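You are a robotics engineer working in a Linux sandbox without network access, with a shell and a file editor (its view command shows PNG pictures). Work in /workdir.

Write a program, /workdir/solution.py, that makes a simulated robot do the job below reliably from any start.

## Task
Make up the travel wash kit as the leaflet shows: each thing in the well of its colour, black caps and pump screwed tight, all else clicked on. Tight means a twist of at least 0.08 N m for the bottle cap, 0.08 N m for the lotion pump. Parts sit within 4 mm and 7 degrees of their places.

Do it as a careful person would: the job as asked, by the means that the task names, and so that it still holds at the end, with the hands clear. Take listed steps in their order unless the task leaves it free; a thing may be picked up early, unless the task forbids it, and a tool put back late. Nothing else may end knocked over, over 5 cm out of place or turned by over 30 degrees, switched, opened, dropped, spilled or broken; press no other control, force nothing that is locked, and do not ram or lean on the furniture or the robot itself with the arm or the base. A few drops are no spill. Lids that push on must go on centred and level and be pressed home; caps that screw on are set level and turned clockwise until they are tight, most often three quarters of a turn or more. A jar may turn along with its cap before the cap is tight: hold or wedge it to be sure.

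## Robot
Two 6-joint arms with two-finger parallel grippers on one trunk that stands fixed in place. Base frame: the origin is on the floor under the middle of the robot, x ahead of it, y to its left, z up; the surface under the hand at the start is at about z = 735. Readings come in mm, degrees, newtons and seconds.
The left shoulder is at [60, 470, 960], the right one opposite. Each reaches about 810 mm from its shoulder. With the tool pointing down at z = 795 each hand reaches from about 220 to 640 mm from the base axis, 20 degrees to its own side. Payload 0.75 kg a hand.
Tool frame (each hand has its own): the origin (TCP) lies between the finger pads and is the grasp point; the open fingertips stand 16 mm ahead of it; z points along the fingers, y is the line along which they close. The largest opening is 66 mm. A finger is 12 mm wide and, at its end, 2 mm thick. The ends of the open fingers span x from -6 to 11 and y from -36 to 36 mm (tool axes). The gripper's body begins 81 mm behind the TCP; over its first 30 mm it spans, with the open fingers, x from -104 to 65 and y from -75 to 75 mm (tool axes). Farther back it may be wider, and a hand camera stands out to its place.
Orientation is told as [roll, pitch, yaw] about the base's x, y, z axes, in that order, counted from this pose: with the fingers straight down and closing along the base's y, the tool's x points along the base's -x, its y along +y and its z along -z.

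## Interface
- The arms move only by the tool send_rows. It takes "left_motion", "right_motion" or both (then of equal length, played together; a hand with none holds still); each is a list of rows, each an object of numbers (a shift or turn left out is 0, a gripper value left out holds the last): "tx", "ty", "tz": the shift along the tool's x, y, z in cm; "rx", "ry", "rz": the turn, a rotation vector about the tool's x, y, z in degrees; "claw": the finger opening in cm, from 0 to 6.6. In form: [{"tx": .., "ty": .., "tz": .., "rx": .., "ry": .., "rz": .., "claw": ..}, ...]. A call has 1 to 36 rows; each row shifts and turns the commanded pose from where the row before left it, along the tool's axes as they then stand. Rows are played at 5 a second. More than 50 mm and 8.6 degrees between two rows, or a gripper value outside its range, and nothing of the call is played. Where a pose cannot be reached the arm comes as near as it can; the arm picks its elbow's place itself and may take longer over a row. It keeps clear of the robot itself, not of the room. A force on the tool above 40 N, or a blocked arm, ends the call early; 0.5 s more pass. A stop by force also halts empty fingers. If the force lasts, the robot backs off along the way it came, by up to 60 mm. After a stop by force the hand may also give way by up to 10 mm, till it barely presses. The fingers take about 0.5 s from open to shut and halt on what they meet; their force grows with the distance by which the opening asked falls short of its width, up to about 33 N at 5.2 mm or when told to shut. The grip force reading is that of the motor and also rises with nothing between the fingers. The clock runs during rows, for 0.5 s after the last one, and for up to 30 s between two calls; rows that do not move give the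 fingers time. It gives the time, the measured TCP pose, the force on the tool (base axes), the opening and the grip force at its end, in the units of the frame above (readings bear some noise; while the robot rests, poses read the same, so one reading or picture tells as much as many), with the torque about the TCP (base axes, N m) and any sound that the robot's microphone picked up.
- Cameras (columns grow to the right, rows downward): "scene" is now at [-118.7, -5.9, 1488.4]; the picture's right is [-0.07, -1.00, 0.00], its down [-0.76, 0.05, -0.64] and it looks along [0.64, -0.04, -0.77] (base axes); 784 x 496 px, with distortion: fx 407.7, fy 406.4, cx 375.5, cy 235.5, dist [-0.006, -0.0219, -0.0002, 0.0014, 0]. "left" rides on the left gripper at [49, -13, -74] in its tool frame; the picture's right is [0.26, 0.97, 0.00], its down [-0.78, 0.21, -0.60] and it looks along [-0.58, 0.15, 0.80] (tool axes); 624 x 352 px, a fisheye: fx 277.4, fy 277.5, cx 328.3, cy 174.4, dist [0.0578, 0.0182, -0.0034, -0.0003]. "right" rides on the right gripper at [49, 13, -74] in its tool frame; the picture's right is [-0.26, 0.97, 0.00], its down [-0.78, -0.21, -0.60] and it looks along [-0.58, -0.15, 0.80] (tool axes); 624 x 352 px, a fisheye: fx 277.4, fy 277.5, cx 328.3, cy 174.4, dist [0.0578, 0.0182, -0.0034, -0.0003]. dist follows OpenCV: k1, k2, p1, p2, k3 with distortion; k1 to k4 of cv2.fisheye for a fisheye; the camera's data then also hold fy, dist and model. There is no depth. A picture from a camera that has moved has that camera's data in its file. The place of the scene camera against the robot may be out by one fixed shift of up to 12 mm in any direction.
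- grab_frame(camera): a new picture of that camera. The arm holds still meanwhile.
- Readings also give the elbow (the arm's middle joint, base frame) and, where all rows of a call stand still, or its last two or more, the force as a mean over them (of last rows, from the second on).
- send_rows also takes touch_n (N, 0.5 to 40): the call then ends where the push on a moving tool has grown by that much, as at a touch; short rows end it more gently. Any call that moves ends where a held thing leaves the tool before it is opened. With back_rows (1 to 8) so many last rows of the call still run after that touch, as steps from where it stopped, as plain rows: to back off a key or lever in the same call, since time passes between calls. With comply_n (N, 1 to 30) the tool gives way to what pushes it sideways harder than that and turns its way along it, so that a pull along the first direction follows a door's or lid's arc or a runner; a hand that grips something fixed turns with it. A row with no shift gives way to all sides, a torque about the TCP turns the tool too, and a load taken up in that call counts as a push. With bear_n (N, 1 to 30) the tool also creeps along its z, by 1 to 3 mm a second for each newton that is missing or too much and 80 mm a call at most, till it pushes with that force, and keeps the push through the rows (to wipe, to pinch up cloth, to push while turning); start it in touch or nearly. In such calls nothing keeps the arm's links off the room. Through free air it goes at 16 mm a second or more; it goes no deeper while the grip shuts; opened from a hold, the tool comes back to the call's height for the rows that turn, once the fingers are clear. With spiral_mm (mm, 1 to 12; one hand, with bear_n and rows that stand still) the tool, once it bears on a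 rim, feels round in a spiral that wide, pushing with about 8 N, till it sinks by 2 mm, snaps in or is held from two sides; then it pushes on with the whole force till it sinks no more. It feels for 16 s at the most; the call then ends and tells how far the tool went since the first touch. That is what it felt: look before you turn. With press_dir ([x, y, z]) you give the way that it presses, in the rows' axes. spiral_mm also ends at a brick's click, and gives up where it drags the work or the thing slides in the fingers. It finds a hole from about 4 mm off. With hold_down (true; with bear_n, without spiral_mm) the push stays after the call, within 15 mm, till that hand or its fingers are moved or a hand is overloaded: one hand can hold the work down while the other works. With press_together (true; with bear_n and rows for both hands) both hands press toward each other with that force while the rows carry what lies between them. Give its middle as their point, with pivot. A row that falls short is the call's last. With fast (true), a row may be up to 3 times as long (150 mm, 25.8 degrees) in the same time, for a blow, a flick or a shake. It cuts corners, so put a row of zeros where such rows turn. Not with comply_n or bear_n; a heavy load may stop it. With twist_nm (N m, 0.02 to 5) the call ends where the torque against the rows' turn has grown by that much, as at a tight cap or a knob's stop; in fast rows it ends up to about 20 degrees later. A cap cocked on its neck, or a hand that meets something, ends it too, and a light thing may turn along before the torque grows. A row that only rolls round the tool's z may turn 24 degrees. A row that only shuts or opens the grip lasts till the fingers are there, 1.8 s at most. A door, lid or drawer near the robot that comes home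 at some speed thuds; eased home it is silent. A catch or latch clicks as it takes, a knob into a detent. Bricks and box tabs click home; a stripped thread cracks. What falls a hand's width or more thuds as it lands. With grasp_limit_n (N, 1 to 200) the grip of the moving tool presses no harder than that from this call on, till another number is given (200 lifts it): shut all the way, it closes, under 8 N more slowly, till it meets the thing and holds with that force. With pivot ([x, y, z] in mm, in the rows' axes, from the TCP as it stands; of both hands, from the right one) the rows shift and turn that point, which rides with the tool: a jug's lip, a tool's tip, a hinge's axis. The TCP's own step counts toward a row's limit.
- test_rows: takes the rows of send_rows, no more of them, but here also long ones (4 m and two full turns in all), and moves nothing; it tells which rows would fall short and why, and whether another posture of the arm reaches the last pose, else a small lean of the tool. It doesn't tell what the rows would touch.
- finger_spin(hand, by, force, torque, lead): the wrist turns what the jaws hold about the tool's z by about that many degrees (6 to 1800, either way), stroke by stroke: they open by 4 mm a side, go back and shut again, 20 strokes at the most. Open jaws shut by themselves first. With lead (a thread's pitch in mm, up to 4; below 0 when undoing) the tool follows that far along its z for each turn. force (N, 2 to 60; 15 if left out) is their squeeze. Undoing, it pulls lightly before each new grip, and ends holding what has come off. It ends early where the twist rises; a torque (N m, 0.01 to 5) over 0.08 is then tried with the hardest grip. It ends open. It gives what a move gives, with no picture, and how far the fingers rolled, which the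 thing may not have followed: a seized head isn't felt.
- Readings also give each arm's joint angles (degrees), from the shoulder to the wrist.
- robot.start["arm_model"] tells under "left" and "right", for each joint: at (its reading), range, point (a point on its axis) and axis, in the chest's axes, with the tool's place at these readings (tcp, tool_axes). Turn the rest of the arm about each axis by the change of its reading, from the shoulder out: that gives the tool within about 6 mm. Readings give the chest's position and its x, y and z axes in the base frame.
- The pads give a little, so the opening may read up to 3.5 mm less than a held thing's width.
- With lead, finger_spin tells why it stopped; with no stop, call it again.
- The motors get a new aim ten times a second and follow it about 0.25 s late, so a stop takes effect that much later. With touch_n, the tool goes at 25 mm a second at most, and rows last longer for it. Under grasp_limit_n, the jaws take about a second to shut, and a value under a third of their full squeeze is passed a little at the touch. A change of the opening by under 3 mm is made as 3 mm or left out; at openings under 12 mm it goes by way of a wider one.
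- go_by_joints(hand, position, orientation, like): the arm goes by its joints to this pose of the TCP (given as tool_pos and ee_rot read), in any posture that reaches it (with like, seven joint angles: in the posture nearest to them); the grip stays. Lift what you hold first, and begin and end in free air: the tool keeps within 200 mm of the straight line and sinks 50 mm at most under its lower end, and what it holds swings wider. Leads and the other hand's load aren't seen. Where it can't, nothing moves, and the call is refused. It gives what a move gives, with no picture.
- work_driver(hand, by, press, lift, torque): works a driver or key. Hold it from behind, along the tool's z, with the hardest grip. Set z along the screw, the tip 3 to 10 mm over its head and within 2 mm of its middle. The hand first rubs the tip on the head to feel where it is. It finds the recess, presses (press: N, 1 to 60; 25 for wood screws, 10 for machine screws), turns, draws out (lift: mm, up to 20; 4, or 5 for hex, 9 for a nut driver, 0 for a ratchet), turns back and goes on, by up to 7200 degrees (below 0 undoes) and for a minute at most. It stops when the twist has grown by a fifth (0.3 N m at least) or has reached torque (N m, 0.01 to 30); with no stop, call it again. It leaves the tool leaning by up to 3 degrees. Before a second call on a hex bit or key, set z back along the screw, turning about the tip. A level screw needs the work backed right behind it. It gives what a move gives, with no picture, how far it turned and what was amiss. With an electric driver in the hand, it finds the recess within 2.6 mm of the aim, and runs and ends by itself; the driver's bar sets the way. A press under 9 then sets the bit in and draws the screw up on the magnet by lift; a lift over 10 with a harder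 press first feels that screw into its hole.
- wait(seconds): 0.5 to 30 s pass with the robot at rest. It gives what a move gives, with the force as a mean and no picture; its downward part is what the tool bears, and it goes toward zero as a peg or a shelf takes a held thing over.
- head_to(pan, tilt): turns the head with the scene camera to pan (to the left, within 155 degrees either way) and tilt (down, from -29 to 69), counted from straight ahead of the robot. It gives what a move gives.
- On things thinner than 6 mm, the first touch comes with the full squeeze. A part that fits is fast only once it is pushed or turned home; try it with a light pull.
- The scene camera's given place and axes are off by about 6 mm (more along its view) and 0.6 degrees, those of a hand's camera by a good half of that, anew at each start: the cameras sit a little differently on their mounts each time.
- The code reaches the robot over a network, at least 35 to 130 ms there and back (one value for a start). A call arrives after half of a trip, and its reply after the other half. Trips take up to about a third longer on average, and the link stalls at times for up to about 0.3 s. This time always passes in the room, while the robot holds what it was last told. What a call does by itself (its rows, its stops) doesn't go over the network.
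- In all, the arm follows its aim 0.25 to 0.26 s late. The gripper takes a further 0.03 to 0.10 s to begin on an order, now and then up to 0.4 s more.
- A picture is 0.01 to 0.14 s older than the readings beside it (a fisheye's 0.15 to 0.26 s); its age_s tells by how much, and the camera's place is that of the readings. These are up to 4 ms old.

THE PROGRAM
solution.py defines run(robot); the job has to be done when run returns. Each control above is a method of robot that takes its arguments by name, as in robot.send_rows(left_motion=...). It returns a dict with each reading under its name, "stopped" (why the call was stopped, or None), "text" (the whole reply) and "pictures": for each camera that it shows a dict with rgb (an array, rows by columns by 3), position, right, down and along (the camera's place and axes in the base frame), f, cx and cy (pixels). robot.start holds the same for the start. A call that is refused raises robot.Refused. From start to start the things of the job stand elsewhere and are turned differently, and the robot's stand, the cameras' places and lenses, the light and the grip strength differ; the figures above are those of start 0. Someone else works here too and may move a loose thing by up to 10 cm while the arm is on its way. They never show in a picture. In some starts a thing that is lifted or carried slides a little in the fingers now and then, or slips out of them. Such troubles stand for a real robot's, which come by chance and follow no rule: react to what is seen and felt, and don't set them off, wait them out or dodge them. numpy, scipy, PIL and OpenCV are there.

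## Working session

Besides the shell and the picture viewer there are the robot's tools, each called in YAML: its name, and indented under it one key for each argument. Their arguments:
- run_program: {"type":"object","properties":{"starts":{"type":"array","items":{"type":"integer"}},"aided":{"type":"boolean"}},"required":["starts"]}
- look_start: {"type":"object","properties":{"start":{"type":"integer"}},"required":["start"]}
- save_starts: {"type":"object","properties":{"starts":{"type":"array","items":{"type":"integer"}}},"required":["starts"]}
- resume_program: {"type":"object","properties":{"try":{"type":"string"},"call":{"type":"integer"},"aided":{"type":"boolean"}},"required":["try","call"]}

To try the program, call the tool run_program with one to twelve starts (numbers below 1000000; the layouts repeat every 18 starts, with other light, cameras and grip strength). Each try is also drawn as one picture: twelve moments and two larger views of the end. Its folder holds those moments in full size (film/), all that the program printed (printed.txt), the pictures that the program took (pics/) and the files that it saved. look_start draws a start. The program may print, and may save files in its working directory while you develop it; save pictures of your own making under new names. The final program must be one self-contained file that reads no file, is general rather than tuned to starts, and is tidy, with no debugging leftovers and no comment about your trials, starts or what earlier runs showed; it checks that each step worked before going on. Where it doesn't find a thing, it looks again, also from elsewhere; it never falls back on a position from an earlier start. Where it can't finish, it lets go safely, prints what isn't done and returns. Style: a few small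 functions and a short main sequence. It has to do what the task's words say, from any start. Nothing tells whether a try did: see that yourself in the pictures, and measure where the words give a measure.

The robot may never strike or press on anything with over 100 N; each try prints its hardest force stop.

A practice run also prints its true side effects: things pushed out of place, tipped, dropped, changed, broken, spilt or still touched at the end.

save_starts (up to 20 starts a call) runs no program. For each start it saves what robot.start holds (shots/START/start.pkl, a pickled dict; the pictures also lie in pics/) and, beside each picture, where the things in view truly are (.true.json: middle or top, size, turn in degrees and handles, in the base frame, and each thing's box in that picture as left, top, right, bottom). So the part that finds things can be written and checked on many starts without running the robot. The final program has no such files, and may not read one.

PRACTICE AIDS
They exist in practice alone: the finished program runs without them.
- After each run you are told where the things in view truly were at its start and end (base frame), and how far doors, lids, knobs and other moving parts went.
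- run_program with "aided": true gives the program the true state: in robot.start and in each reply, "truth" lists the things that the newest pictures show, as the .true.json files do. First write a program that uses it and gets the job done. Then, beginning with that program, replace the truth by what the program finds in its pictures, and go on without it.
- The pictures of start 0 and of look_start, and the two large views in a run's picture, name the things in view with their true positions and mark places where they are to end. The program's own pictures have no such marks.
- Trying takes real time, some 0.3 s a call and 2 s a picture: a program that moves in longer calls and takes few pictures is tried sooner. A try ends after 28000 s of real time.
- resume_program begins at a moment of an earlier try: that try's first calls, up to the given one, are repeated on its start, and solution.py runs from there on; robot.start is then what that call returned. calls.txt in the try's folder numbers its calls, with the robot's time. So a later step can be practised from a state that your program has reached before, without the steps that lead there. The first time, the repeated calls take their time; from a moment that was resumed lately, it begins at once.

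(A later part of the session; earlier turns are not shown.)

```bash
cd /workdir && cat src/f_things.py src/f_tsearch.py src/i_calib.py
```

```text
# ---------------------------------------------------------------- the things of the kit
# A thing's frame lies at the bottom of its axis as it stands in the finished kit.

@dataclass(eq=False)
class Thing:
    name: str
    shape: Solid
    colour: str = ""
    holds: tuple = ()       # where fingers can hold it, best first: its width there, the lowest height for their tips
    base: "Thing" = None    # what it goes on; None for a well
    level: float = 0.0      # its height on that when it is home
    fixing: str = "well"    # well, click or screw
    meets: float = 0.0      # how far above its seat the close fit begins
    rests: float = 0.0      # how far above its seat it comes to rest before it is pressed or turned
    play: float = 1.0       # how far off it may be and still go in
    pushed: tuple = None    # the opening and the height of the fingertips that push it home, if not shut and on its top
    square: bool = False
    squeeze: float = 200.0  # the hardest grip that it bears
    sure_at: float = 0.85   # how well a picture has to match it
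    T: np.ndarray = None
    placed: bool = False    # whether it is on its seat
    fast: bool = False      # whether it has gone in all the way
    misfits: int = 0        # how often it was found to sit wrong

    @property
    def middle(self):
        return apply(self.T, self.shape.middle)

    @property
    def lies(self):
        return tilt(self.T) > 45

    @property
    def alike(self):
        """The turns about its axis that make no difference."""
        return (0,) if self.shape is HEAD else (0, 180) if self.square else range(0, 360, 9)

    @property
    def lowest(self):
        """The thing at the bottom of its stack."""
        return self.base.lowest if self.base else self

    def rests_on(self, other):
        return self.base is not None and (self.base is other or self.base.rests_on(other))

    def outline(self, eye):
        """Its edges as seen from eye, but for bristles that are near enough to show one by one."""
        edges = self.shape.outline(eye)
        return edges[edges[:, 0, 2] < 28] if self.shape is HEAD and np.linalg.norm(eye) < 135 else edges

    def distance(self, points):
        return self.shape.distance(apply(inverse(self.T), points))


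NOZZLE = Solid((0, 6), (1.3, 6.9), (7.5, 6.9), (7.5, 9.7), (12.8, 9.7), (12.8, 4.2), (17, 2.2), bore=(1, 12))
PUMP = Solid((-42.7, 1), (-41.7, 2.1), (0, 2.1), (0, 14.5), (1, 15.5), (16.3, 15.5), (16.3, 12.4), (20.5, 12.4),
             (20.5, 7), (36.5, 7))
TUBE = cylinder(11.3, 66.5)
POT = jar(19, 1.5, 25.3, 16.3, 31, 13.4)
NECK, PLATE, BRISTLES = (2.6, 2.6, 2.6, 0.7), (4.3, 1, 1.8, 1.7), (3.3, 1, 5, -1.5)
HEAD = Solid((-12, 3.2), (-11, 3.8), (0, 3.8), (0, 6), (0.6, 6.5), (6.2, 6.5), (14.8, 3.5), (14.8, *NECK), (35, *NECK),
             (35, *PLATE), (36.3, *PLATE), (36.3, *BRISTLES), (52.7, *BRISTLES), (52.7, *PLATE), (54, *PLATE))
LEAFLET = Solid((0, 213, 0.5, 98, 96), (259, 213, 0.5, 4, 151))
STAND, HEAD_IN_STAND = box(55, 23, 0, 53), pose([29, 0, 53])


def kit():
    """The things in the order of the leaflet's steps."""
    def in_well(name, shape, colour, depth, *holds, **more):
        return Thing(name, shape, colour, holds, level=-depth, meets=depth, square=WELLS[colour][1] > 0, **more)

    shampoo, conditioner, lotion = (
        in_well(f"{name} bottle", bottle(neck), colour, 26, (34, 44), (2 * neck, 67), pushed=(15, 78))
        for name, colour, neck in (("shampoo", "green", 10), ("conditioner", "orange", 10), ("lotion", "purple", 12)))
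    pots = [in_well(f"{name} cream pot", POT, colour, 13, (38, 16), (32.6, 26), pushed=(28, 31), squeeze=9)
            for name, colour in (("day", "yellow"), ("night", "blue"))]
    handle = in_well("toothbrush handle", jar(9.9, 0.6, 65.6, 8, 71, 4.1), "teal", 26, (20, 45), (20, 52))
    balm = in_well("lip balm", Solid((0, 8.3), (1.7, 10), (60, 10), (61.6, 8.5)), "pink", 26, (20, 45), (20, 52))
    nozzles = [Thing("bottle nozzle", NOZZLE, "white", [(19.4, 8.5)], b, 70.5, "click", 7.5, 7, pushed=(10.5, 12.8))
               for b in (shampoo, conditioner)]
    pump = Thing("lotion pump", PUMP, "pale", [(31, 3), (14, 23)], lotion, 66, "screw", 12, 7)
    caps = [Thing("bottle cap", cylinder(13.9, 24.8), "black", [(28, 10), (28, 15)], b, 66, "screw", 16.5, 7) for b in (shampoo, conditioner)]
    cover = Thing("pump cover", cylinder(15.4, 23.9), "purple", [(31, 10), (31, 15)], pump, 16.3, "click", 4.3, 4.3)
    lids = [Thing("pot lid", cylinder(19.5, 11), "white", [(39, 3)], pot, 25, "click", 6, 1.7) for pot in pots]
    head = Thing("toothbrush head", HEAD, "pale", [(13, 1.5)], handle, 71, "click", 12, 5, pushed=(0, 15), sure_at=0.75)
    tube = Thing("brush cover", TUBE, "teal", [(22, 30), (22, 50), (22, 12)], head, -5.7, "click", 61, 7, play=2.4)
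    return [shampoo, conditioner, lotion, *nozzles, pump, *caps, cover, *pots, handle, balm, *lids, head, tube]


def neighbours_things():
    tube, disc = Solid((0, 18), (80, 18), bore=(13, 5)), cylinder(18, 8)
    return [Thing("neighbour's", shape, colour, sure_at=0.55) for shape, colour in 3 * [(tube, "beige")] + 3 * [(disc, "grey")]]
# ---------------------------------------------------------------- finding things on the table

CELL = 4.0
CROSS = np.array([0 * X, X, Y, -X, -Y])
TABLE = plane_grid((300, 540), CELL) + [500, 50, 0]


def resting_poses(thing, lying):
    """The ways in which the thing may rest with its middle over the origin."""
    shape = thing.shape
    if lying:
        return [pose((TABLE_Z + shape.radius) * Z, turn(Z, yaw) @ turn(Y, 90)) @ pose(-shape.middle)
                for yaw in range(0, 360, 15)]
    return [pose(TABLE_Z * Z + Z * HEAD_IN_STAND[2, 3] * (shape is HEAD))]


def table_slice(view, z, known):
    """The pixels of the table's cells at the height z, and whether they are in sight past the known things."""
    uv = view.pixels(TABLE + z * Z)
    seen = sample(view.clear, uv)
    for thing in known:
        points = apply(thing.T, thing.shape.hull())
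        shadow = view.eye + (points - view.eye) * (view.eye[2] - z) / np.maximum(view.eye[2] - points[:, 2:], 30)
        cv2.fillConvexPoly(seen, cv2.convexHull(((shadow - TABLE[0, 0])[:, :2] / CELL + 0.5).astype(np.int32)), 0)
    return uv, seen


def match_maps(thing, poses, views, known):
    """For each pose and cell: how much of the thing's colour lies inside its shape and how little round it."""
    T, near = poses[0], plane_grid((52, 52), CELL)
    levels = [T[2, 3]] if tilt(T) > 45 else T[2, 3] + thing.shape.high * np.array([0.15, 0.5, 0.8])
    total, weight = np.zeros((2, len(poses), *TABLE.shape[:2]), np.float32)
    for view, z in itertools.product(views, levels):
        uv, seen = table_slice(view, z, known)
        colour = sample(view.likeness[thing.colour], uv) * seen
        sharp = np.minimum(1.5 * view.focal[0] / np.linalg.norm(TABLE + z * Z - view.eye, axis=2), 1)
        for k, T in enumerate(poses):
            distance = thing.shape.distance(apply(inverse(T), near + z * Z))
            inside, ring = (w / w.sum() for w in (np.clip(0.5 - distance / CELL, 0, 1), 1.0 * (abs(distance - 7) < 4)))
            (a, a_seen), (b, b_seen) = ([cv2.filter2D(m, -1, w) for m in (colour, seen)] for w in (inside, ring))
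            total[k] += sharp * a_seen * cv2.dilate(a - a_seen * b / (b_seen + 0.01), np.ones((3, 3)))
            weight[k] += sharp * a_seen ** 2
    return total / (weight + 0.15 * len(levels))


def candidates(thing, poses, views, known, region, n=5):
    """The n poses in a region of the table that match best, some way apart, and how well they do."""
    maps = match_maps(thing, poses, views, known)
    best = cv2.GaussianBlur(maps.max(0), (0, 0), 0.8) * region
    while n and best.max() > 0.1:
        cell = np.unravel_index(best.argmax(), best.shape)
        T, match = shifted(poses[maps[:, cell[0], cell[1]].argmax()], TABLE[cell]), best[cell]
        best[np.linalg.norm(TABLE - TABLE[cell], axis=2) < 25] = 0
        if clearances(T[None], thing.shape.hull()[None], known)[0] > -8:
            n -= 1
            yield T, match


def fit_thing(thing, views, prior, spread, reaches, frame, colour=None, blockers=(), start=None):
    """Like fit, with the spread along and about the axes of frame."""
    inner = inverse(frame) @ prior

    def outline(eye):
        return placed(inner, thing.outline(apply(inverse(inner), eye)))

    T, share, count = fit(views, outline, frame, spread, reaches, colour, blockers, None if start is None else start @ inverse(inner))
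    return T @ inner, share, count


def fit_loose(thing, views, prior, reaches, **options):
    """Fits a thing that may have slid or turned, but stays as level as it is."""
    lean, yaw = (1.5, 3) if thing.shape is HEAD else (0.7, 10 * (thing.square or tilt(prior) > 45))
    return fit_thing(thing, views, prior, (8, 8, 1.5, lean, lean, yaw), reaches, pose(apply(prior, thing.shape.middle)), **options)


def nearest_views(views, points, n):
    return sorted(views, key=lambda v: np.linalg.norm(v.eye - points.mean(0)) / v.focal[0] / (v.sees(points).mean() ** 3 + 1e-3))[:n]


def outline_match(thing, T, views, known):
    """The pose near T that fits the edges in the best of the views, and how well it does."""
    views = nearest_views(views, apply(T, thing.shape.hull()), 3)
    if thing.shape is HEAD:
        return best_fit(fit(views, stand_outline, spun(T, yaw), (4, 4, 1, 0, 0, 4), (5, 3, 2), blockers=known) for yaw in range(-126, -53, 8))
    return best_fit(fit_loose(thing, [view], spun(T, yaw), (8, 5, 3, 2), colour=thing.colour, blockers=known)
                    for view in views for yaw in range(0, 90 if thing.square else 1, 23))


def stand_outline(eye):
    """The edges of the brush head and its stand, in the head's frame."""
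    head = HEAD.outline(eye)
    return np.vstack([head[head[:, 0, 2] > 0], placed(inverse(HEAD_IN_STAND), STAND.outline(apply(HEAD_IN_STAND, eye)))])


def labels_along_y(thing, T, views):
    """T turned so that a bottle's labels are on its y faces."""
    def plainness(T):
        total = 0.0
        for view, side in itertools.product(views, (1, -1)):
            face = apply(T, [(x, side * 17, z) for x in (-5, 0, 5) for z in (39, 45, 51)])
            facing = max(unit(view.eye - face[4]) @ T[:3, 1] * side, 0)
            total += facing ** 2 * view.sees(face) @ (sample(view.likeness[thing.colour], view.pixels(face)) - 0.4)
        return total

    return min((T, spun(T, 90)), key=plainness)


def search(thing, views, known, region, lying=False):
    """Where the views show the thing in a region of the table, apart from the known things; None if nowhere."""
    found = [(match + share * count / (count + 10), T, match, share, count)
             for rough, match in candidates(thing, resting_poses(thing, lying), views, known, region)
             for T, share, count in [outline_match(thing, rough, views, known)]]
    search.found = sorted(found, key=lambda f: -f[0])  #DBG
    score, T = max(found, key=lambda f: f[0], default=(0, None))[:2]
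    return None if score < thing.sure_at else labels_along_y(thing, T, views) if thing.square else T


def search_leaflets(view, caddy):
    """The leaflet behind the caddy and the neighbour's one to the left of it."""
    board = np.pad(np.full((60, 84), 1 / 60 / 84, np.float32), 3, constant_values=-1 / 900)
    paper = view.likeness["grey"] * np.minimum(view.rgb.mean(2) / np.mean(view.grey), 1)
    sheet, feet = plane_grid((162.5, 1100), 5.0).swapaxes(0, 1) + 150 * X, caddy[0, 3] + np.arange(40, 170, 4)
    match = np.array([cv2.matchTemplate(sample(paper, view.pixels(apply(pose([x, 0, TABLE_Z], turn(Y, -60)), sheet))), board, cv2.TM_CCORR)[0]
                      for x in feet])
    y = 5.0 * np.arange(match.shape[1]) - 877.5
    places = [np.unravel_index((match - ~where).argmax(), match.shape) for where in (abs(y - caddy[1, 3]) < 200, y > caddy[1, 3] + 450)]
    return [Thing("leaflet", LEAFLET, T=pose([feet[i], y[k], TABLE_Z], turn(Z, -90))) for i, k in places]


def has_gone(thing, view, others):
    """Whether the picture shows bare table where a part of the thing should be."""
    for share in (0.15, 0.5, 0.8):
        points = apply(thing.T, 3 * CROSS + share * thing.shape.high * Z)
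        if unblocked(view, points, others).all() and sample(view.likeness["bare"], view.pixels(points)).min() > 0.6:
            return True
    return False


def hollowness(end, view):
    """How much darker than its rim the end of the lying brush cover at the pose end is within."""
    spokes = circle_edges(0 * X, 1)[:, :1] * np.arange(3, 10.1, 0.5)[:, None]
    green = sample(view.rgb, view.pixels(apply(end, spokes)))[..., 1]
    return 1 - np.percentile(green[:, :10].min(1) / green[:, 11:].max(1), 25)
# ---------------------------------------------------------------- learning the arms' errors

def caddy_viewpoints(arm, caddy, obstacles, n=9):
    """Postures, as unlike each other as can be, from which the hand's camera sees the caddy; the plainest one first."""
    found = [q for distance in (220, 270) for q, _ in viewpoints(arm, caddy[:3, 3], distance, obstacles, ALL_LOOKS)
             if posture_cost(q) < 6]
    weights = np.array([2, 2, 1.5, 1, 1.5, 0.5])
    chosen = [min(found, key=lambda q: abs(q[3]) + abs(q[5]) - tilt(forward(arm.side, q)))]
    while len(chosen) < n:
        chosen.append(max(found, key=lambda q: min(np.linalg.norm((q - c) * weights) for c in chosen)))
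    return chosen[:1] + sorted(chosen[1:], key=lambda q: q[5])


def fingertip_sighting(arm, view):
    """Where the middle between the fingertips lies in the camera's frame."""
    view.clear = np.ones_like(view.clear)
    starts = [view.tool @ pose(step) for step in itertools.product((0, -5, 5), repeat=3)]
    T, share, _ = best_fit(fit([view], lambda eye: finger_edges(arm.width), view.tool, (4, 4, 4, 0.4, 0.4, 0.4),
                               (12, 8, 5, 3, 2), start=start) for start in starts)
    print("   fingers", arm.width, apply(inverse(view.T) @ T, FINGERTIP), round(share, 2))  #DBG
    return [apply(inverse(view.T) @ T, FINGERTIP)] if share > 0.9 else []


def solve_errors(arms, sightings, fingertips, caddy):
    """Sets the arms' errors so that all sightings agree, and returns the caddy's pose."""
    n = len(ERROR_SPREAD)

    def misfits(x):
        T, out = nudged(caddy, np.r_[x[-3:-1], 0, 0, 0, x[-1]]), [x[:-3], x[-3:] / [15, 15, 3]]
        for k, arm in enumerate(arms):
            errors = x[k * n:k * n + n] * ERROR_SPREAD
            for read, seen in sightings[arm]:
                miss = inverse(T) @ arm.camera(read, errors) @ seen
                out += [miss[:3, 3] / 0.5, to_rotvec(miss[:3, :3]) / 0.15]
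            out += [(apply(arm.mount(errors), tip) - FINGERTIP) / 0.3 for tip in fingertips[arm]]
        return np.concatenate(out)

    x = least_squares(misfits, np.zeros(n * len(arms) + 3), loss="soft_l1", f_scale=3).x
    for k, arm in enumerate(arms):
        arm.errors = x[k * n:k * n + n] * ERROR_SPREAD
        len(arms) > 1 and print("   errors", arm.side, arm.errors, len(sightings[arm]))  #DBG
    len(arms) > 1 and print("   misfit", misfits(x)[2 * n + 3:].std(), abs(misfits(x)[2 * n + 3:]).max())  #DBG
    return nudged(caddy, np.r_[x[-3:-1], 0, 0, 0, x[-1]])


def calibrate(arms, caddy, obstacles):
    """Looks at the caddy from several sides with each hand; returns its true pose."""
    sightings, fingertips = {arm: [] for arm in arms}, {arm: [] for arm in arms}
    for arm in arms:
        guess, greys = caddy, []
        for q, width in zip(caddy_viewpoints(arm, caddy, obstacles), itertools.cycle((66, 40, 66, 52))):
            travel(arm, q, obstacles, width=width)
            arm.send([{}])
            view = arm.look()
            fingertips[arm] += fingertip_sighting(arm, copy.copy(view))
            rough = search_caddy(view, guess, 50, (-6, -3, 0, 3, 6), (0.92, 0.96, 1, 1.04, 1.08))
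            T, share, _ = fit_caddy(view, rough)
            print("   caddy", round(share, 2))  #DBG
            if share > 0.8:
                sightings[arm].append((view.read, inverse(view.T) @ T))
                greys.append(caddy_grey(view, T))
                guess = solve_errors([arm], sightings, fingertips, caddy)
        park(arm, obstacles)
        if len(greys) < 3:
            raise Trouble(f"the {arm.side} hand's camera does not find the caddy")
        arm.grey = np.median(greys, 0)
    return solve_errors(arms, sightings, fingertips, caddy)
```

```bash
cd /workdir && cat src/j_plan.py src/k_bench.py
```

```text
# ---------------------------------------------------------------- choosing grips

@dataclass(eq=False)
class Grip:
    arm: Arm
    hand: np.ndarray  # the tool's pose in the thing's frame
    width: float
    opening: float
    on_flats: bool
    cost: float


def hand_poses(height, faces, leans):
    """Poses of the tool with the fingers on the z axis and the lowest corner of their tips at this height."""
    return [pose((height + 4.9 * abs(R[2, 0]) + 5.3 * abs(R[2, 2])) * Z - R @ FINGERTIP, R)
            for R in itertools.starmap(hand_axes, itertools.product(faces, leans))]


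def all_grips(arms, thing, spare=False):
    """The usual grips on the thing, and with spare the less good ones too."""
    leans, grips = range(-138, 139, 6) if thing.lies else range(0, 73, 6), []
    for arm, k, play in itertools.product(arms, range(len(thing.holds) if spare else 1), (15, 8)[:1 + spare]):
        width, height = thing.holds[k]
        faces = range(0, 360, 12) if thing.shape is HEAD else range(0, 180, 10 if k else 90) if thing.square else (0,)
        grips += [Grip(arm, hand, width, width + play, thing.square and not k, 3 * (k > 0) + 1.5 * (play < 15))
                  for hand in hand_poses(height, faces, leans)]
    return grips


def all_pushes(arms, thing):
    """The ways to set the fingertips on the thing from above."""
    width, height = thing.pushed or (0, thing.shape.high)
    hands = hand_poses(height, range(0, 360 // len(thing.alike), 12), range(0, 73, 6))
    return [Grip(arm, hand, width, max(width + 6, 22), False, 0) for arm in arms for hand in hands]


def posture_cost(q):
    """How awkward the arm is at these joint angles; inf if it can't work there."""
    _, shoulder, elbow, roll, bend, spin = np.moveaxis(q, -1, 0)
    strains = np.maximum([(shoulder - 56) / 4, (58 - elbow) / 14, (26 - abs(bend)) / 8, abs(roll) / 90, abs(spin) / 140], 0)
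    return np.where(within_reach(q) & (abs(bend) > 11) & (shoulder < 64), (strains ** 2).sum(0), np.inf)


def tool_costs(arm, tools, rise, width, obstacles):
    """What it costs to come to each of the tool poses along the fingers and to leave it upward; inf where that can't be."""
    series = np.stack([tools, shifted(tools, rise * Z), backed(tools, 25), backed(tools, 55)])
    cost = posture_cost(backward(arm.side, series, backward(arm.side, tools))).max(0)
    cost += (np.degrees(np.arccos(np.clip(-tools[..., 2, 2], -1, 1))) / 45) ** 2
    room = np.where(cost < 14, 25.0, -9)
    for poses in series:
        room[room > -1] = np.minimum(room[room > -1], hand_room(poses[room > -1], width, obstacles))
    return np.where(room > -1, cost + 14 * np.exp(-room / 5), np.inf)


def grip_costs(thing, grips, T, rise, obstacles):
    """For each grip that works at the thing's pose T: its cost, and the best of the poses that are alike to T."""
    alike, found = np.array([spun(T, angle) for angle in thing.alike]), {}
    for (arm, opening), some in itertools.groupby(grips, lambda grip: (grip.arm, grip.opening)):
        some = list(some)
        costs = tool_costs(arm, alike @ np.array([grip.hand for grip in some])[:, None], rise, opening, obstacles)
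        found |= {grip: (cost.min(), alike[cost.argmin()]) for grip, cost in zip(some, costs) if cost.min() < np.inf}
    return found


def cheapest(takes, puts):
    """The grip that suits both ends best: cost, grip, the thing's pose to take it by, its pose when put."""
    options = [(takes[g][0] + puts[g][0] + g.cost, g, takes[g][1], puts[g][1]) for g in takes if g in puts]
    return min(options, key=lambda option: option[0], default=(np.inf, None, None, None))


def free_spots(bench, obstacles, n=7):
    """Places on the bare table, some way apart, with the most room round them."""
    bare = (sample(bench.scene.likeness["bare"], bench.scene.pixels(TABLE + TABLE_Z * Z)) > 0.5) & bench.ours & (TABLE[..., 1] > -340)
    room = np.min([CELL * cv2.distanceTransform(np.pad(bare, 1).astype(np.uint8), cv2.DIST_L2, 5)[1:-1, 1:-1] + 10,
                   *(thing.distance(TABLE + (TABLE_Z + 8) * Z) for thing in obstacles if thing not in FURNITURE)], axis=0)
    merit, spots = (np.minimum(room, 70) - 0.05 * np.linalg.norm(TABLE - [370, 0, 0], axis=2)) * (room > 38), []
    while len(spots) < n and merit.max() > 0:
        spots.append(TABLE[np.unravel_index(merit.argmax(), merit.shape)])
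        merit[np.linalg.norm(TABLE - spots[-1], axis=2) < 80] = 0
    return spots


def carries(bench, thing, spare):
    """The best first carry, first straight to the seat and then by way of each stop on the table."""
    obstacles, grips = bench.obstacles(thing), all_grips(bench.arms, thing, spare)
    takes = grip_costs(thing, grips, thing.T, 50, obstacles)
    puts = grip_costs(thing, grips, bench.seat(thing), bench.entry(thing) + 30, obstacles)
    yield *cheapest(takes, puts), True
    if takes and puts and thing.shape is not HEAD:
        best = {g for costs in (takes, puts) for g in sorted(costs, key=lambda g: costs[g][0] + g.cost)[:60]}
        lying = thing.lies and not thing.square
        ways = resting_poses(thing, True)[::2] if lying else [spun(pose(TABLE_Z * Z), yaw) for yaw in range(0, 180 if thing.square else 1, 20)]
        for spot, way in itertools.product(free_spots(bench, obstacles), ways):
            rests = grip_costs(thing, [g for g in grips if g in best], shifted(way, spot), 50, obstacles)
            first, second = cheapest(takes, rests), cheapest(rests, puts)
            yield first[0] + second[0] + 2, *first[1:], False


def plan_carry(bench, thing):
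    """The next carry toward the thing's seat: the grip, where the thing goes, and whether that is the seat."""
    best = (np.inf,)
    for spare in (False, True):
        for option in carries(bench, thing, spare):
            best = min(best, option, key=lambda o: o[0])
            if option[-1] and best[0] < 7 + 2 * thing.lies:
                break
        if best[0] < 11:
            break
    if best[0] == np.inf:
        raise Trouble("no grip reaches both it and its place")
    print("  plan", thing.name, round(best[0], 1), best[1].arm.side, round(180 - tilt(best[1].hand)), "w", best[1].width, best[1].opening, round(heading(best[2][:3, 0])), round(heading(best[3][:3, 0])), best[3][:3, 3], best[4])  #DBG
    _, grip, thing.T, goal, final = best
    return grip, goal, final


def plan_push(bench, thing):
    """The best way to set the fingertips on the thing where it is."""
    costs = grip_costs(thing, all_pushes(bench.arms, thing), thing.T, 0, bench.obstacles(thing))
    if not costs:
        raise Trouble("no hand has room to push it")
    _, grip, thing.T, _ = cheapest(costs, costs)
    return grip


def corner_holds(bench, arm):
    """For some leans, the best pose of the tool in which this arm bears on its corner of the caddy, with its cost."""
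    corner = bench.caddy.T @ pose([-101 if arm.side == "left" else 101, -53, 0])
    for lean in range(15, 61, 15):
        tools = corner @ np.array(hand_poses(0, range(0, 360, 10), [lean]))
        costs = tool_costs(arm, tools, 20, 0, bench.obstacles())
        if costs.min() < np.inf:
            yield costs.min(), tools[costs.argmin()]


def stroke_options(arm, thing, obstacles):
    """The ways in which the arm can turn the thing: merit, grip, the spin at which a stroke begins and how far it goes."""
    spins = np.arange(-180, 300, 6)
    for grip in all_grips([arm], thing):
        tools = np.array([spun(pose(thing.T[:3, 3]), spin) for spin in spins]) @ grip.hand
        costs = tool_costs(arm, tools, 0, grip.opening, obstacles)
        costs[1:][abs(np.diff(backward(arm.side, tools), axis=0)).max(1) > 20] = np.inf
        for steps in range(5, 17):
            windows = np.lib.stride_tricks.sliding_window_view(costs, steps + 1)
            merit = steps / (8 + windows.mean(1) + windows.max(1))
            yield merit.max(), grip, spins[merit.argmax() + steps], 6 * steps


def plan_strokes(bench, thing):
    """Which arm holds the caddy and in which pose, and how the other one turns the thing."""
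    options = [(merit / (1 + cost / 40), helper, tool, *strokes)
               for arm, helper in itertools.permutations(bench.arms) for cost, tool in corner_holds(bench, helper)
               for merit, *strokes in stroke_options(arm, thing, bench.obstacles(thing) + shut_hand(tool)) if merit]
    if not options:
        raise Trouble("no hand has room to turn it")
    best = max(options, key=lambda option: option[0])  #DBG
    print("  strokes", best[3].arm.side, round(180 - tilt(best[3].hand)), int(best[4]), best[5], "helper", round(180 - tilt(best[2])), round(best[0], 2))  #DBG
    return max(options, key=lambda option: option[0])[1:]
# ---------------------------------------------------------------- what is where

FOUND, CERTAIN = 0.47, 0.8  # the worth of a fit
SURVEY_SPOTS = [(600, 330), (350, 330), (330, 80), (330, -80), (350, -330), (600, -330)]


def levelled(caddy):
    return pose([*caddy[:2, 3], TABLE_Z + CADDY_HEIGHT], turn(Z, heading(caddy[:3, 0])))


class Bench:
    def __init__(self, robot):
        self.robot = robot
        self.arms = [Arm(robot, side) for side in ("left", "right")]
        self.caddy, self.stand = Thing("caddy", box(*CADDY_HALF, -CADDY_HEIGHT, 0)), Thing("stand", STAND)
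        self.things, self.strangers, self.fixtures = kit(), neighbours_things(), []
        self.scene = self.ours = self.theirs = self.hold = self.helper = None

    def obstacles(self, *but):
        hand = shut_hand(self.helper.tool) if self.helper else []
        return [t for t in [*FURNITURE, self.caddy, self.stand, *self.fixtures, *self.strangers, *self.things, *hand]
                if t.T is not None and t not in but]

    def blockers(self, *but):
        return self.obstacles(*FURNITURE, *but)

    def clear_way(self, arm=None):
        """Parks the arms, but for this one and one that holds the caddy."""
        for other in self.arms:
            if other not in (arm, self.helper):
                park(other, self.obstacles())

    def seat(self, thing):
        if not thing.base:
            return self.caddy.T @ pose([*WELLS[thing.colour][:2], thing.level])
        T = thing.base.T @ pose(thing.level * Z)
        return spun(T, heading((inverse(T) @ self.caddy.T)[:3, 0]))

    def entry(self, thing):
        """How far above its seat the thing meets what is there."""
        seat = self.seat(thing)[:3, 3]
        tops = [apply(t.T, t.shape.high * Z) for t in self.things if t.placed]
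        return max([self.caddy.T[2, 3]] + [top[2] for top in tops if np.linalg.norm(top[:2] - seat[:2]) < 15]) - seat[2] - thing.shape.low

    def scene_picture(self, grey=(1, 1, 1)):
        self.clear_way()
        return View(self.robot.grab_frame(camera="scene")["pictures"]["scene"], grey)

    def look_at(self, point, distance, sights, extra=(), looks=USUAL_LOOKS):
        """A picture of the point from the hand that can look at it most nearly along one of the lines of sight."""
        obstacles = self.obstacles() + list(extra)
        options = [(min(np.linalg.norm(sight - unit(wanted)) for wanted in sights) + 0.1 * is_parked(arm)
                    + 0.05 * posture_cost(q), arm, q)
                   for arm in self.arms for q, sight in viewpoints(arm, point, distance, obstacles, looks)]
        if not options:
            return self.look_at(point, distance + 50, sights, extra, looks) if distance < 450 else self.scene
        _, arm, q = min(options, key=lambda option: option[0])
        self.clear_way(arm)
        travel(arm, q, obstacles, width=66)
        arm.send([{}])
        return arm.look()

    def find_caddy(self):
        """Turns the head until it has the caddy in sight; returns the picture and the caddy's pose in it."""
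        for pan in (0, 20, -20):
            self.robot.head_to(pan=pan, tilt=48)
            view = self.scene_picture()
            guess = search_caddy(view, levelled(spun(pose(480 * X), -90)), 260, range(-20, 21, 4), (1,))
            seen, share, _ = fit_caddy(view, guess, (8, 8, 8, 0.6, 0.6, 3), (4, 3, 2, 2))
            print("   scene caddy", seen[:3, 3], round(share, 2))  #DBG
            if share > 0.6:
                return view, seen
        raise Trouble("the caddy is not in sight")

    def set_up(self):
        """Finds the caddy and what is fixed round it, and brings the cameras and both arms into one frame."""
        self.scene, seen = self.find_caddy()
        self.scene.grey = caddy_grey(self.scene, seen)
        self.caddy.T = levelled(seen)
        self.scene.T = self.caddy.T @ inverse(seen) @ self.scene.T
        own, other = search_leaflets(self.scene, self.caddy.T)
        self.fixtures = [own, other, Thing("wall", box(100, 2000, 0, 2000), T=pose([own.T[0, 3] + 295, 0, 0]))]
        step = calibrate(self.arms, self.caddy.T, self.obstacles() + [UNSEEN]) @ inverse(self.caddy.T)
        for item in [self.scene, self.caddy, *self.fixtures]:
            item.T = step @ item.T
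        on_table, aside = TABLE[..., 0] > own.T[0, 3] - 335, other.T[1, 3] - TABLE[..., 1]
        self.ours, self.theirs = on_table & (aside > 170), on_table & (aside < 350)
        self.search(self.things + self.strangers, self.hand_views([UNSEEN]))

    def hand_views(self, extra=()):
        return [self.look_at(np.array([x, y, TABLE_Z]), 300, [0.6 * X - Z], extra) for x, y in SURVEY_SPOTS]

    def search(self, things, views):
        """Looks for the things in the scene and these views, those that are least easy to mistake first."""
        views = [self.scene, *views]
        things = sorted(things, key=lambda t: ([t.shape is late for late in (HEAD, NOZZLE, PUMP, TUBE)],
                                               t in self.strangers, t.colour in ("white", "black"), -t.shape.radius))
        for thing in 2 * things:
            if thing.T is None:
                known = self.blockers(self.fixtures[-1], *[self.stand] * (thing.shape is HEAD))
                thing.T = search(thing, views, known, self.theirs if thing in self.strangers else self.ours, thing.shape in (PUMP, TUBE))
                print("   search", thing.name, *[f"{f[0]:.2f}@{f[1][0, 3]:.0f},{f[1][1, 3]:.0f}" for f in search.found[:2]], "NONE" * (thing.T is None))  #DBG
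                if thing.shape is HEAD and thing.T is not None:
                    self.stand.T = thing.T @ inverse(HEAD_IN_STAND)

    def survey(self, closely=False):
        """Follows the caddy and finds the loose things that are no longer where they were, if need be with the hands' cameras."""
        view = self.scene_picture(self.scene.grey)
        view.T, self.scene = self.scene.T, view
        if not self.see_caddy(view, (4, 3, 2, 2), far=True):
            raise Trouble("the caddy is not in sight")
        loose = [t for t in self.things if not t.placed]
        for thing in loose:
            if thing.T is not None and thing.shape is not HEAD and has_gone(thing, view, self.blockers(thing)):
                thing.T = None
        if not closely:
            self.search([t for t in loose if t.T is None], [])
        if missing := [t for t in loose if t.T is None]:
            self.search(missing, self.hand_views([UNSEEN]))

    def move_caddy(self, step, views=()):
        for item in [self.caddy, *views] + [t for t in self.things if t.placed]:
            item.T = step @ item.T

    def see_caddy(self, view, reaches=(10, 6, 4, 3, 2), earlier=(), far=False):
        """Brings the caddy, with all that is in it and earlier views of it, to where the picture shows it, if it does."""
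        def guesses():
            yield from (spun(levelled(self.caddy.T), yaw) for yaw in (0, -4, 4))
            if far:
                yield search_caddy(view, levelled(self.caddy.T), 120, range(-30, 31, 3), (1,))

        for guess in guesses():
            blockers = [replace(t, T=guess @ inverse(self.caddy.T) @ t.T) if t.placed else t for t in self.blockers(self.caddy)]
            T, share, count = fit_caddy(view, guess, (3, 3, 0.3, 0.1, 0.1, 1), reaches, blockers)
            print("      caddy", T[:3, 3] - self.caddy.T[:3, 3], to_rotvec((T @ inverse(self.caddy.T))[:3, :3]), round(share, 2), count)  #DBG
            if share > 0.7 and count > 30:
                self.move_caddy(T @ inverse(self.caddy.T), earlier)
                return True
        return False

    def see_caddy_by(self, thing, view, earlier=()):
        """Like see_caddy, where the picture shows only this thing in it."""
        T = thing.T
        seen = self.see(thing, [view], T, (3, 3, 1, 0, 0, 0), starts=[shifted(T, 4 * way) for way in CROSS[1:]])
        step, thing.T = thing.T @ inverse(T), T
        self.move_caddy(step, earlier)
        return seen

    def see(self, thing, views, prior, spread, frame=None, starts=(), at_least=FOUND):
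        """Brings the thing to where the pictures show it and returns how well they do, or 0.

        spread is along and about the axes of frame.
        """
        fitted = best_fit((fit_thing(thing, views, prior, spread, (8, 6, 4, 3, 2), prior if frame is None else frame,
                                     blockers=self.blockers(thing), start=start) for start in (thing.T, *starts)), CERTAIN)
        report(views[-1], thing, prior, fitted)  #DBG
        if worth(fitted) < at_least:
            return 0.0
        thing.T = fitted[0]
        return worth(fitted)

    def own_seat(self, thing):
        """The seat, turned as the thing is."""
        return spun(self.seat(thing), heading((inverse(self.seat(thing)) @ thing.T)[:3, 0]))

    def see_stack(self, thing, views):
        """Brings a thing that is in the caddy, and those under and on it, to where the pictures show them."""
        if thing.base:
            self.see_stack(thing.base, views)
        before, lean = thing.T, 0.7 if thing.square else 1.2
        spread = (0.3, 0.3, 0.2, 0.7, 0.7, 3 * (thing.shape is HEAD)) if thing.base else (0.6, 0.6, 0.2, lean, lean, thing.square)
        self.see(thing, views, self.own_seat(thing), spread)
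        for other in self.things:
            if other.placed and other.rests_on(thing):
                other.T = thing.T @ inverse(before) @ other.T
```

```bash
cd /workdir && cat src/l_skills.py src/m_main.py
```

```text
# ---------------------------------------------------------------- taking and putting

RETRY_SHIFTS = [(0, 0), (1, 0), (-1, 0), (0.5, 0.9), (-0.5, -0.9), (2, 0), (-2, 0), (0, 0)]
TOUCH, PRESS, HARD_PRESS = 2.0, 9.0, 16.0  # N, on top of the joints' friction


def side_view(arm, tool, obstacles, sides=(45, -45, 0), load=FINGERTIP[None]):
    """Joint angles for a look from beside the way in to tool."""
    poses = np.array([shifted(tool @ pose([0, aside, -65]), up * Z) for aside in sides for up in (10, 30, 50)] + [backed(tool, 55)])
    q = backward(arm.side, poses, backward(arm.side, tool))
    room = np.minimum(hand_room(poses, 66, obstacles), clearances(poses, load[None], obstacles))
    return q[np.argmin(posture_cost(q) + 12 * np.exp(-room / 8) + 0.4 * np.arange(len(poses)))]


def locate(bench, thing, views, prior, reach=8):
    """Brings a thing that stands free to where the views show it; the last one has to show it by itself."""
    blockers = bench.blockers(thing)
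    starts = [shifted(thing.T, reach / 2 * np.array([x, y, 0])) for x, y in itertools.product((0, -1, 1), repeat=2)]
    fitted = best_fit((fit_loose(thing, views[-1:], prior, (reach, 6, 4, 3, 2), blockers=blockers, start=T) for T in starts), CERTAIN)
    report(views[-1], thing, prior, fitted)  #DBG
    if worth(fitted) < FOUND:
        thing.T = thing.T if thing.placed else None
        raise Trouble("it is not where it was")
    thing.T = fit_loose(thing, views, prior, (6, 4, 3, 2), blockers=blockers, start=fitted[0])[0]


def shut(thing, grip):
    grip.arm.send([{"claw": 0.0}, {}, {}], grasp_limit_n=thing.squeeze)
    show(grip.arm, "   gripped", thing.T @ grip.hand)  #DBG
    if abs(grip.arm.width - grip.width + 1.5) > 4:
        raise Trouble("the fingers did not close on it")


def withdraw(arm, width):
    arm.ease()
    arm.send([{"claw": min(width, 66) / 10}, {}])
    arm.move(backed(arm.tool, 45), 10, rest=0)


def close_in(bench, thing, grip, over=0.0):
    """Brings the open fingers to the grip, or so far over it, looking at the thing on the way."""
    arm, prior, views, grip.arm.heard_snap = grip.arm, thing.T, [], False
    bench.clear_way(arm)
    travel(arm, side_view(arm, prior @ grip.hand, bench.obstacles()), bench.obstacles(), width=grip.opening)
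    for backs in ((45,), (22, 14), (6, 0)):
        views.append(arm.look())
        locate(bench, thing, views, prior, 12 if len(views) == 1 else 8)
        if len(views) < 3:
            R = turn(Z, to_rotvec((thing.T @ inverse(prior))[:3, :3])[2]) @ (prior @ grip.hand)[:3, :3]
        tool = pose(apply(thing.T @ grip.hand, FINGERTIP) - R @ FINGERTIP + over * Z, R)
        if len(views) == 1:
            arm.move(backed(tool, 55))
        for back in backs:
            arm.glide(backed(tool, back), tool[:3, 2], 7)
    return shifted(tool, -over * Z)


class Hold:
    """A thing in the fingers of an arm, which have centred it and lined it up with their faces."""

    def __init__(self, bench, thing, grip):
        self.bench, self.thing, self.grip, self.arm, self.taken_from = bench, thing, grip, grip.arm, thing.T
        found = inverse(grip.arm.tool) @ thing.T
        axis = unit(found[:3, 2] * [1, 0, 1])
        self.pinch = pose(FINGERTIP, np.column_stack([np.cross(Y, axis), Y, axis]))
        spin = heading(self.pinch[:3, :3].T @ found[:3, 0])
        height = apply(inverse(found), FINGERTIP)[2]
        origin = apply(found, height * Z) * [1, 0, 1] - height * axis
        self.held = self.first = spun(pose(origin, self.pinch[:3, :3]), 90 * round(spin / 90) if grip.on_flats else spin)

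    @property
    def is_lost(self):
        return self.arm.width < self.grip.width / 2

    def check(self, view, spread=(0.4, 0.4, 0.6, 0.4, 0.8)):
        """Finds how the thing lies in the fingers now."""
        tool, thing = self.arm.tool, self.thing
        thing.T, pinch = tool @ self.held, tool @ self.pinch
        if self.is_lost:
            raise Trouble("it slipped out of the fingers")
        spin = 2 if thing.square and not self.grip.on_flats else 0.3
        stayed = self.bench.see(thing, [view], tool @ self.first, (*spread, spin), pinch)
        T, outline = thing.T, thing.outline(apply(inverse(thing.T), view.eye))[:, 0]
        slid = [nudged(pinch, (x, 0, z, 0, angle, 0)) @ inverse(pinch) @ T
                for angle, x, z in itertools.product((0, -12, 12), (0, -5, 5), (0, -4, 4, -8, -12, -16))]
        if stayed < CERTAIN - 0.05 and self.bench.see(thing, [view], T, (2, 0.4, 6, 0.4, 5, spin), pinch, slid, max(stayed + 0.08, FOUND)):
            moved = np.linalg.norm(view.pixels(apply(thing.T, outline)) - view.pixels(apply(T, outline)), axis=1)
            if not stayed or np.average(moved, weights=view.sees(apply(T, outline)) + 1e-6) > 4.5:
                T, self.first = thing.T, inverse(tool) @ thing.T
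                print("      SLID")  #DBG
        elif not stayed:
            raise Trouble("it is not in the fingers as it should be")
        thing.T, self.held = T, inverse(tool) @ T

    def tool_for(self, T):
        return T @ inverse(self.held)

    @property
    def load(self):
        return apply(self.held, self.thing.shape.hull())

    def travel(self, q):
        travel(self.arm, q, self.bench.obstacles(self.thing), self.load)

    def comes_off(self):
        """Lifts the thing a little off its base; where that comes along, both are set down again."""
        lowest, tool, before = self.thing.lowest, self.arm.tool, self.arm.look()
        self.thing.T = tool @ self.held
        points = apply(lowest.T, lowest.outline(apply(inverse(lowest.T), before.eye))[:, 0] * [0.85, 0.85, 1])
        points = points[before.sees(points) & unblocked(before, points, [self.thing, self.bench.caddy])]
        self.arm.move(shifted(tool, 0.6 * lowest.meets * Z), 4, rest=2)
        colours = [sample(view.rgb, before.pixels(points)) for view in (before, self.arm.look())]
        changed = np.abs(np.log((colours[0] + 10) / (colours[1] + 10))).max(1) > 0.25
        print("      PULL changed", changed.mean(), len(changed))  #DBG
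        comes_along = changed.sum() < 0.2 * len(changed)
        if comes_along:
            self.arm.sink(lambda height: shifted(tool, height * Z), -Z, TOUCH)
        return not comes_along

    def let_go(self):
        self.thing.T, self.bench.hold = self.arm.tool @ self.held, None
        withdraw(self.arm, self.grip.opening)


def take(bench, thing, grip):
    close_in(bench, thing, grip)
    shut(thing, grip)
    hold = bench.hold = Hold(bench, thing, grip)
    if thing.base and gap(thing.T, bench.seat(thing)) < thing.meets + 3 and not hold.comes_off():
        hold.let_go()
        thing.placed = True
        raise Trouble("it does not come off again")
    grip.arm.move(shifted(grip.arm.tool, 50 * Z), 8, rest=2)
    hold.check(grip.arm.look(), (0.7, 0.5, 0.7, 0.4, 0.8))
    hold.first = hold.held
    return hold


def set_down(hold, goal):
    """Puts the held thing down outside the caddy."""
    arm = hold.arm
    hold.travel(backward(arm.side, shifted(hold.tool_for(goal), 35 * Z)))
    with contextlib.suppress(Trouble):
        hold.check(arm.look())
    target = hold.tool_for(goal)
    for height in (20, 12, 6):
        arm.glide(shifted(target, height * Z), -Z)
    arm.sink(lambda height: shifted(target, height * Z), -Z, TOUCH / 2)
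    hold.let_go()
    hold.thing.T = pose([*hold.thing.T[:2, 3], goal[2, 3]], goal[:3, :3])


class WayIn:
    """The way along which a held thing goes into its seat, with the tool's axes kept as they are at its beginning.

    Its gates are the heights over the seat at which the thing may land on a rim.
    """

    def __init__(self, hold, goal, shift):
        self.hold, self.bench, self.thing, self.arm = hold, hold.bench, hold.thing, hold.arm
        tool = hold.tool_for(pose(self.bench.seat(self.thing)[:3, 3], turn(Z, heading((self.bench.caddy.T @ goal)[:3, 0]))))
        self.axes, self.slant = tool[:3, :3], self.arm.slant(tool)
        self.shift = self.thing.play * (shift[0] * np.cross(Z, tool[:3, 1]) + shift[1] * tool[:3, 1])
        entry, meets = self.bench.entry(self.thing), self.thing.meets
        self.gates = [entry, meets] if entry > meets + 12 else [meets]
        self.gate = self.gates[0]

    def tool_at(self, height):
        tip = max(self.thing.shape.low, -self.gate) * Z
        point = apply(self.bench.seat(self.thing), height * Z + tip) + np.clip(height - self.gate, 0, 16) * (self.slant - Z)
        return pose(point + self.shift - self.axes @ apply(self.hold.held, tip), self.axes)

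    @property
    def height(self):
        return self.arm.height(self.tool_at)

    def look(self, views):
        bench, base, view = self.bench, self.thing.base, self.arm.look()
        self.hold.check(view)
        if bench.see_caddy(view, earlier=views) or base and bench.see_caddy_by(base.lowest, view, views):
            views.append(view)
        if not views:
            raise Trouble("its seat is not in sight")
        if base:
            bench.see_stack(base, views)

    def follow(self, views):
        """Comes down through the gates that are still ahead; returns whether the thing has gone in."""
        thing, arm = self.thing, self.arm
        for self.gate in [gate for gate in self.gates if gate < self.height]:
            for height in (15, 9, 5.5, 3.5, 1.5):
                if height > 5:
                    self.look(views)
                    if tilt(thing.T) > 2.5:
                        return False
                arm.glide(self.tool_at(min(self.gate + height, self.height - 1)), -self.slant)
            rests = thing.rests if self.gate == thing.meets else self.gate - 7.5
            arm.sink(self.tool_at, -self.slant, TOUCH, rests - 6 * (self.gate == thing.meets))
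            if self.height > max(rests + 2.5, self.gate - 5):
                return False
        if thing.fixing == "click":
            arm.sink(self.tool_at, -self.slant, PRESS, -3)
        return thing.meets - thing.rests > 3


def lower(hold, goal):
    """Lets the held thing into its seat; where it lands on a rim, it is lifted and tried again a little aside."""
    bench, thing, arm = hold.bench, hold.thing, hold.arm
    goal = inverse(bench.caddy.T) @ goal
    way, views = WayIn(hold, goal, (0, 0)), []
    if tilt(hold.grip.hand) < 125:  # the camera looks too nearly level to see the seat from over it
        for side in (45, -45):
            hold.travel(side_view(arm, way.tool_at(20), bench.obstacles(thing), [side], hold.load))
            way.look(views)
    way, from_aside = WayIn(hold, goal, (0, 0)), len(views)
    hold.travel(backward(arm.side, way.tool_at(max(bench.entry(thing) + 22, thing.meets + 30))))
    for shift in RETRY_SHIFTS:
        gone_in = way.follow(views)
        arm.ease()
        if gone_in or arm.heard_snap:
            return
        snap(arm, "blocked")  #DBG
        if thing.fixing == "click" and way.height < thing.meets + 2 and not hold.comes_off():
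            return
        height, arm.drift = max(way.height, way.gate + 20), np.zeros(3)
        arm.move(way.tool_at(height), 6, rest=2)
        hold.check(arm.look())
        way = WayIn(hold, goal, shift)
        arm.move(way.tool_at(height), 6, rest=0)
        arm.anchor()
        del views[from_aside:]
    raise Trouble("it does not go into its seat")


def push_home(bench, thing):
    """Sets the fingertips on a thing that has not gone in all the way, and pushes it down."""
    grip = plan_push(bench, thing)
    arm, tool = grip.arm, close_in(bench, thing, grip, 3)
    arm.send([{"claw": grip.width / 10}, {}, {}], grasp_limit_n=thing.squeeze)
    arm.sink(lambda height: shifted(tool, height * Z), -Z, HARD_PRESS if thing.base else PRESS / 2, -thing.meets - 6)
    snap(arm, "pushed")  #DBG
    withdraw(arm, grip.opening)
    thing.fast = arm.heard_snap or thing.fixing == "well"


# ---------------------------------------------------------------- screwing

PITCH = 3.0
TIGHT = 0.12  # N m more than an easy stroke reads


def hold_caddy(bench, arm, tool):
    """Bears on the caddy with shut fingers."""
    on_caddy, arm.heard_snap = inverse(bench.caddy.T) @ tool, False
    bench.clear_way(arm)
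    travel(arm, backward(arm.side, backed(tool, 55), backward(arm.side, tool)), bench.obstacles(), width=0)
    bench.see_caddy(arm.look())
    tool = bench.caddy.T @ on_caddy
    for back in (30, 15, 5):
        arm.glide(backed(tool, back), tool[:3, 2], 7)
    arm.sink(lambda height: shifted(tool, height * Z), -Z, PRESS * 0.7)
    bench.helper = arm


def swing(arm, T, hand, angles, sinks=0.0, **options):
    """Carries the hand, whose pose is given in the frame T, through these turns about its axis."""
    path = [arm.q]
    for angle, depth in zip(angles, np.linspace(0, sinks, len(angles))):
        path.append(backward(arm.side, shifted(spun(T, angle), -depth * Z) @ hand, path[-1]))
    if not within_reach(np.array(path[1:])).all() or arm.follow(path[2:], **options):
        raise Trouble("the hand cannot turn it")


def stroke(arm, T, hand, angle, sinks, push=3.5):
    """Turns the hand clockwise, bearing down lightly; returns the twist that is read at the end."""
    arm.push = -push * Z
    arm.follow([arm.q], rest=0)
    swing(arm, T, hand, np.linspace(0, -angle, int(angle / 5) + 2), sinks, rest=0)
    twist = arm.reply[f"{arm.side}_moment"][2]
    show(arm, f"   stroke {angle:.0f}", shifted(spun(T, -angle), -sinks * Z) @ hand)  #DBG
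    arm.ease()
    return twist


def return_stroke(bench, thing, grip, angle):
    """Lets go of the thing and brings the fingers back round it."""
    arm = grip.arm
    arm.send([{"claw": grip.opening / 10}])
    swing(arm, thing.T, backed(grip.hand, 7), np.linspace(-angle, 0, int(angle / 7) + 2), rest=2)
    bench.see(thing, [arm.look()], thing.T, (2, 2, 1, 0, 0, 0))
    arm.glide(thing.T @ grip.hand, (thing.T @ grip.hand)[:3, 2], 7)


def screw(bench, thing):
    """Turns the thing on, in short strokes toward the end of its thread, until two of them have found it tight."""
    helper, corner, grip, first, span = plan_strokes(bench, thing)
    hold_caddy(bench, helper, corner)
    left = np.clip((thing.T - bench.seat(thing))[2, 3], 0, thing.rests) * 360 / PITCH
    thing.T = spun(pose(thing.T[:3, 3]), first)
    close_in(bench, thing, grip)
    thing.T = spun(pose(thing.T[:3, 3]), first)
    angle, tight = 30, 0
    easy = [stroke(grip.arm, thing.T, grip.hand, angle, 0, push=0)]
    while tight < 2:
        if left < -360:
            raise Trouble("it does not get tight")
        return_stroke(bench, thing, grip, angle)
        shut(thing, grip)
        angle = np.clip(left + 40, 30, span)
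        sinks = np.clip(left + 60, 0, angle) * PITCH / 360
        twist = stroke(grip.arm, thing.T, grip.hand, angle, sinks)
        left, thing.T = left - angle, shifted(thing.T, -sinks * Z)
        tight += left < 100 and twist > np.median(easy) + TIGHT
        easy += [twist] * int(left > 0)
        print("      left", round(left), twist > np.median(easy) + TIGHT); tr(bench, thing.name, thing.base.name, "caddy")  #DBG
    withdraw(grip.arm, grip.opening)
    withdraw(helper, 0)
    bench.helper, thing.fast = None, True
# ---------------------------------------------------------------- the job

ATTEMPTS = 6


def find_open_end(bench, tube):
    """Looks along the lying brush cover, from its other end too if need be, and puts its frame at the open end."""
    ends, ways = [], (1, -1)
    while len(ends) < 2 and all(0.1 < hollow < 0.42 for hollow, _ in ends):
        view = bench.look_at(tube.middle, 180, [way * tube.T[:3, 2] - 0.8 * Z for way in ways], looks=ALL_LOOKS)
        locate(bench, tube, [view], tube.T, 12)
        tube.T, ways = min(tube.T, reversed_tube(tube.T), key=lambda T: gap(T, view.T)), (-1,)
        ends.append((hollowness(tube.T, view), tube.T))
        print("   hollow", ends[-1][0], "sight", unit(tube.middle - view.eye) @ tube.T[:3, :3])  #DBG
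    hollow, T = max(ends, key=lambda end: end[0])
    tube.T = T if hollow > 0.1 else reversed_tube(T)


def reversed_tube(T):
    return T @ pose(TUBE.high * Z, turn(X, 180))


def find_labels(bench, bottle):
    """Looks at a bottle from close by to see how it is turned and which faces bear its labels."""
    view = bench.look_at(bottle.middle, 190, [bottle.T[:3, :3] @ turn(Z, yaw) @ [1, 0.3, -1.1] for yaw in range(0, 360, 90)])
    bottle.T = outline_match(bottle, bottle.T, [view], bench.blockers(bottle))[0]
    locate(bench, bottle, [view], bottle.T, 6)
    bottle.T = labels_along_y(bottle, bottle.T, [view])


def put_in(bench, thing):
    """Carries the thing from the table to its seat, with a stop on the way where one grip can't do it."""
    if thing.T is None:
        raise Trouble("it is nowhere to be seen")
    if thing.shape is TUBE and thing.lies:
        find_open_end(bench, thing)
    if thing.square:
        find_labels(bench, thing)
    for _ in range(3):
        grip, goal, final = plan_carry(bench, thing)
        hold = take(bench, thing, grip)
        if final:
            break
        set_down(hold, goal)
    else:
        raise Trouble("no grip reaches both it and its place")
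    lower(hold, goal)
    hold.let_go()
    thing.fast = thing.fixing == "well" or thing.fixing == "click" and hold.arm.heard_snap
    thing.placed, thing.T = True, shifted(bench.own_seat(thing), thing.rests * (thing.fixing == "screw") * Z)


def inspect(bench, thing):
    """Makes sure that the thing sits in its seat; one that does not is driven home once more, and then put in anew."""
    views = []
    for aside in (-0.5, 0.5, 0):
        views.append(bench.look_at(thing.middle, 190, [bench.caddy.T[:3, :3] @ [aside, 1, -0.8]]))
        bench.see_caddy(views[-1], earlier=views[:-1], far=True)
        if thing.base:
            bench.see_stack(thing.base, views)
        seat = bench.own_seat(thing)
        starts = [shifted(seat, z * Z) for z in np.arange(0, min(thing.meets, 26) + 3, 3)]
        seen = bench.see(thing, views, seat, (0.5, 0.5, 4, 1.5, 1.5, thing.square), starts=starts)
        print("   INSPECT", thing.name, bool(seen), (thing.T - seat)[:3, 3], round(tilt(thing.T), 1)); tr(bench, thing.name)  #DBG
        if seen and gap(thing.T, seat) < (2.5 if thing.fast else 1) and tilt(thing.T) < 6:
            return
    thing.misfits += 1
    thing.placed, thing.fast, thing.T = bool(seen and thing.misfits % 2), False, thing.T if seen else None
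    raise Trouble("it is not home")


def recover(bench):
    """Puts back what a hand holds and takes the hands away."""
    hold = bench.hold
    if hold:
        hold.arm.ease()
        for _ in range(3):
            with contextlib.suppress(Trouble):
                hold.arm.move(shifted(hold.arm.tool, 20 * Z), 8, rest=0)
        try:
            if not hold.is_lost:
                set_down(hold, hold.taken_from)
        except Trouble as trouble:
            print("   recover:", trouble)  #DBG
            with contextlib.suppress(Trouble):
                tool = hold.arm.tool
                hold.arm.sink(lambda height: shifted(tool, height * Z), -Z, TOUCH, -200)
    if bench.hold:
        hold.thing.T = None
    bench.hold = bench.helper = None
    for arm in bench.arms:
        if not is_parked(arm):
            with contextlib.suppress(Trouble):
                withdraw(arm, arm.width + 12)


def assemble(bench, thing):
    """Gets one thing home; returns whether that worked."""
    for attempt in range(ATTEMPTS):
        try:
            if not thing.placed:
                bench.survey(closely=attempt > 1)
                put_in(bench, thing)
            if not thing.fast:
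                (screw if thing.fixing == "screw" else push_home)(bench, thing)
            inspect(bench, thing)
            return True
        except Trouble as trouble:
            print(f"{thing.name}: {trouble}")
            recover(bench)
    return False


def run(robot):
    bench = Bench(robot)
    to_do = list(bench.things)
    try:
        bench.set_up()
        while to_do and assemble(bench, to_do[0]):
            to_do.pop(0)
        bench.clear_way()
    except (Trouble, robot.Refused) as trouble:
        print(trouble)
        recover(bench)
    print("Not done: " + ", ".join(thing.name for thing in to_do) if to_do else "The kit is made up.")
```

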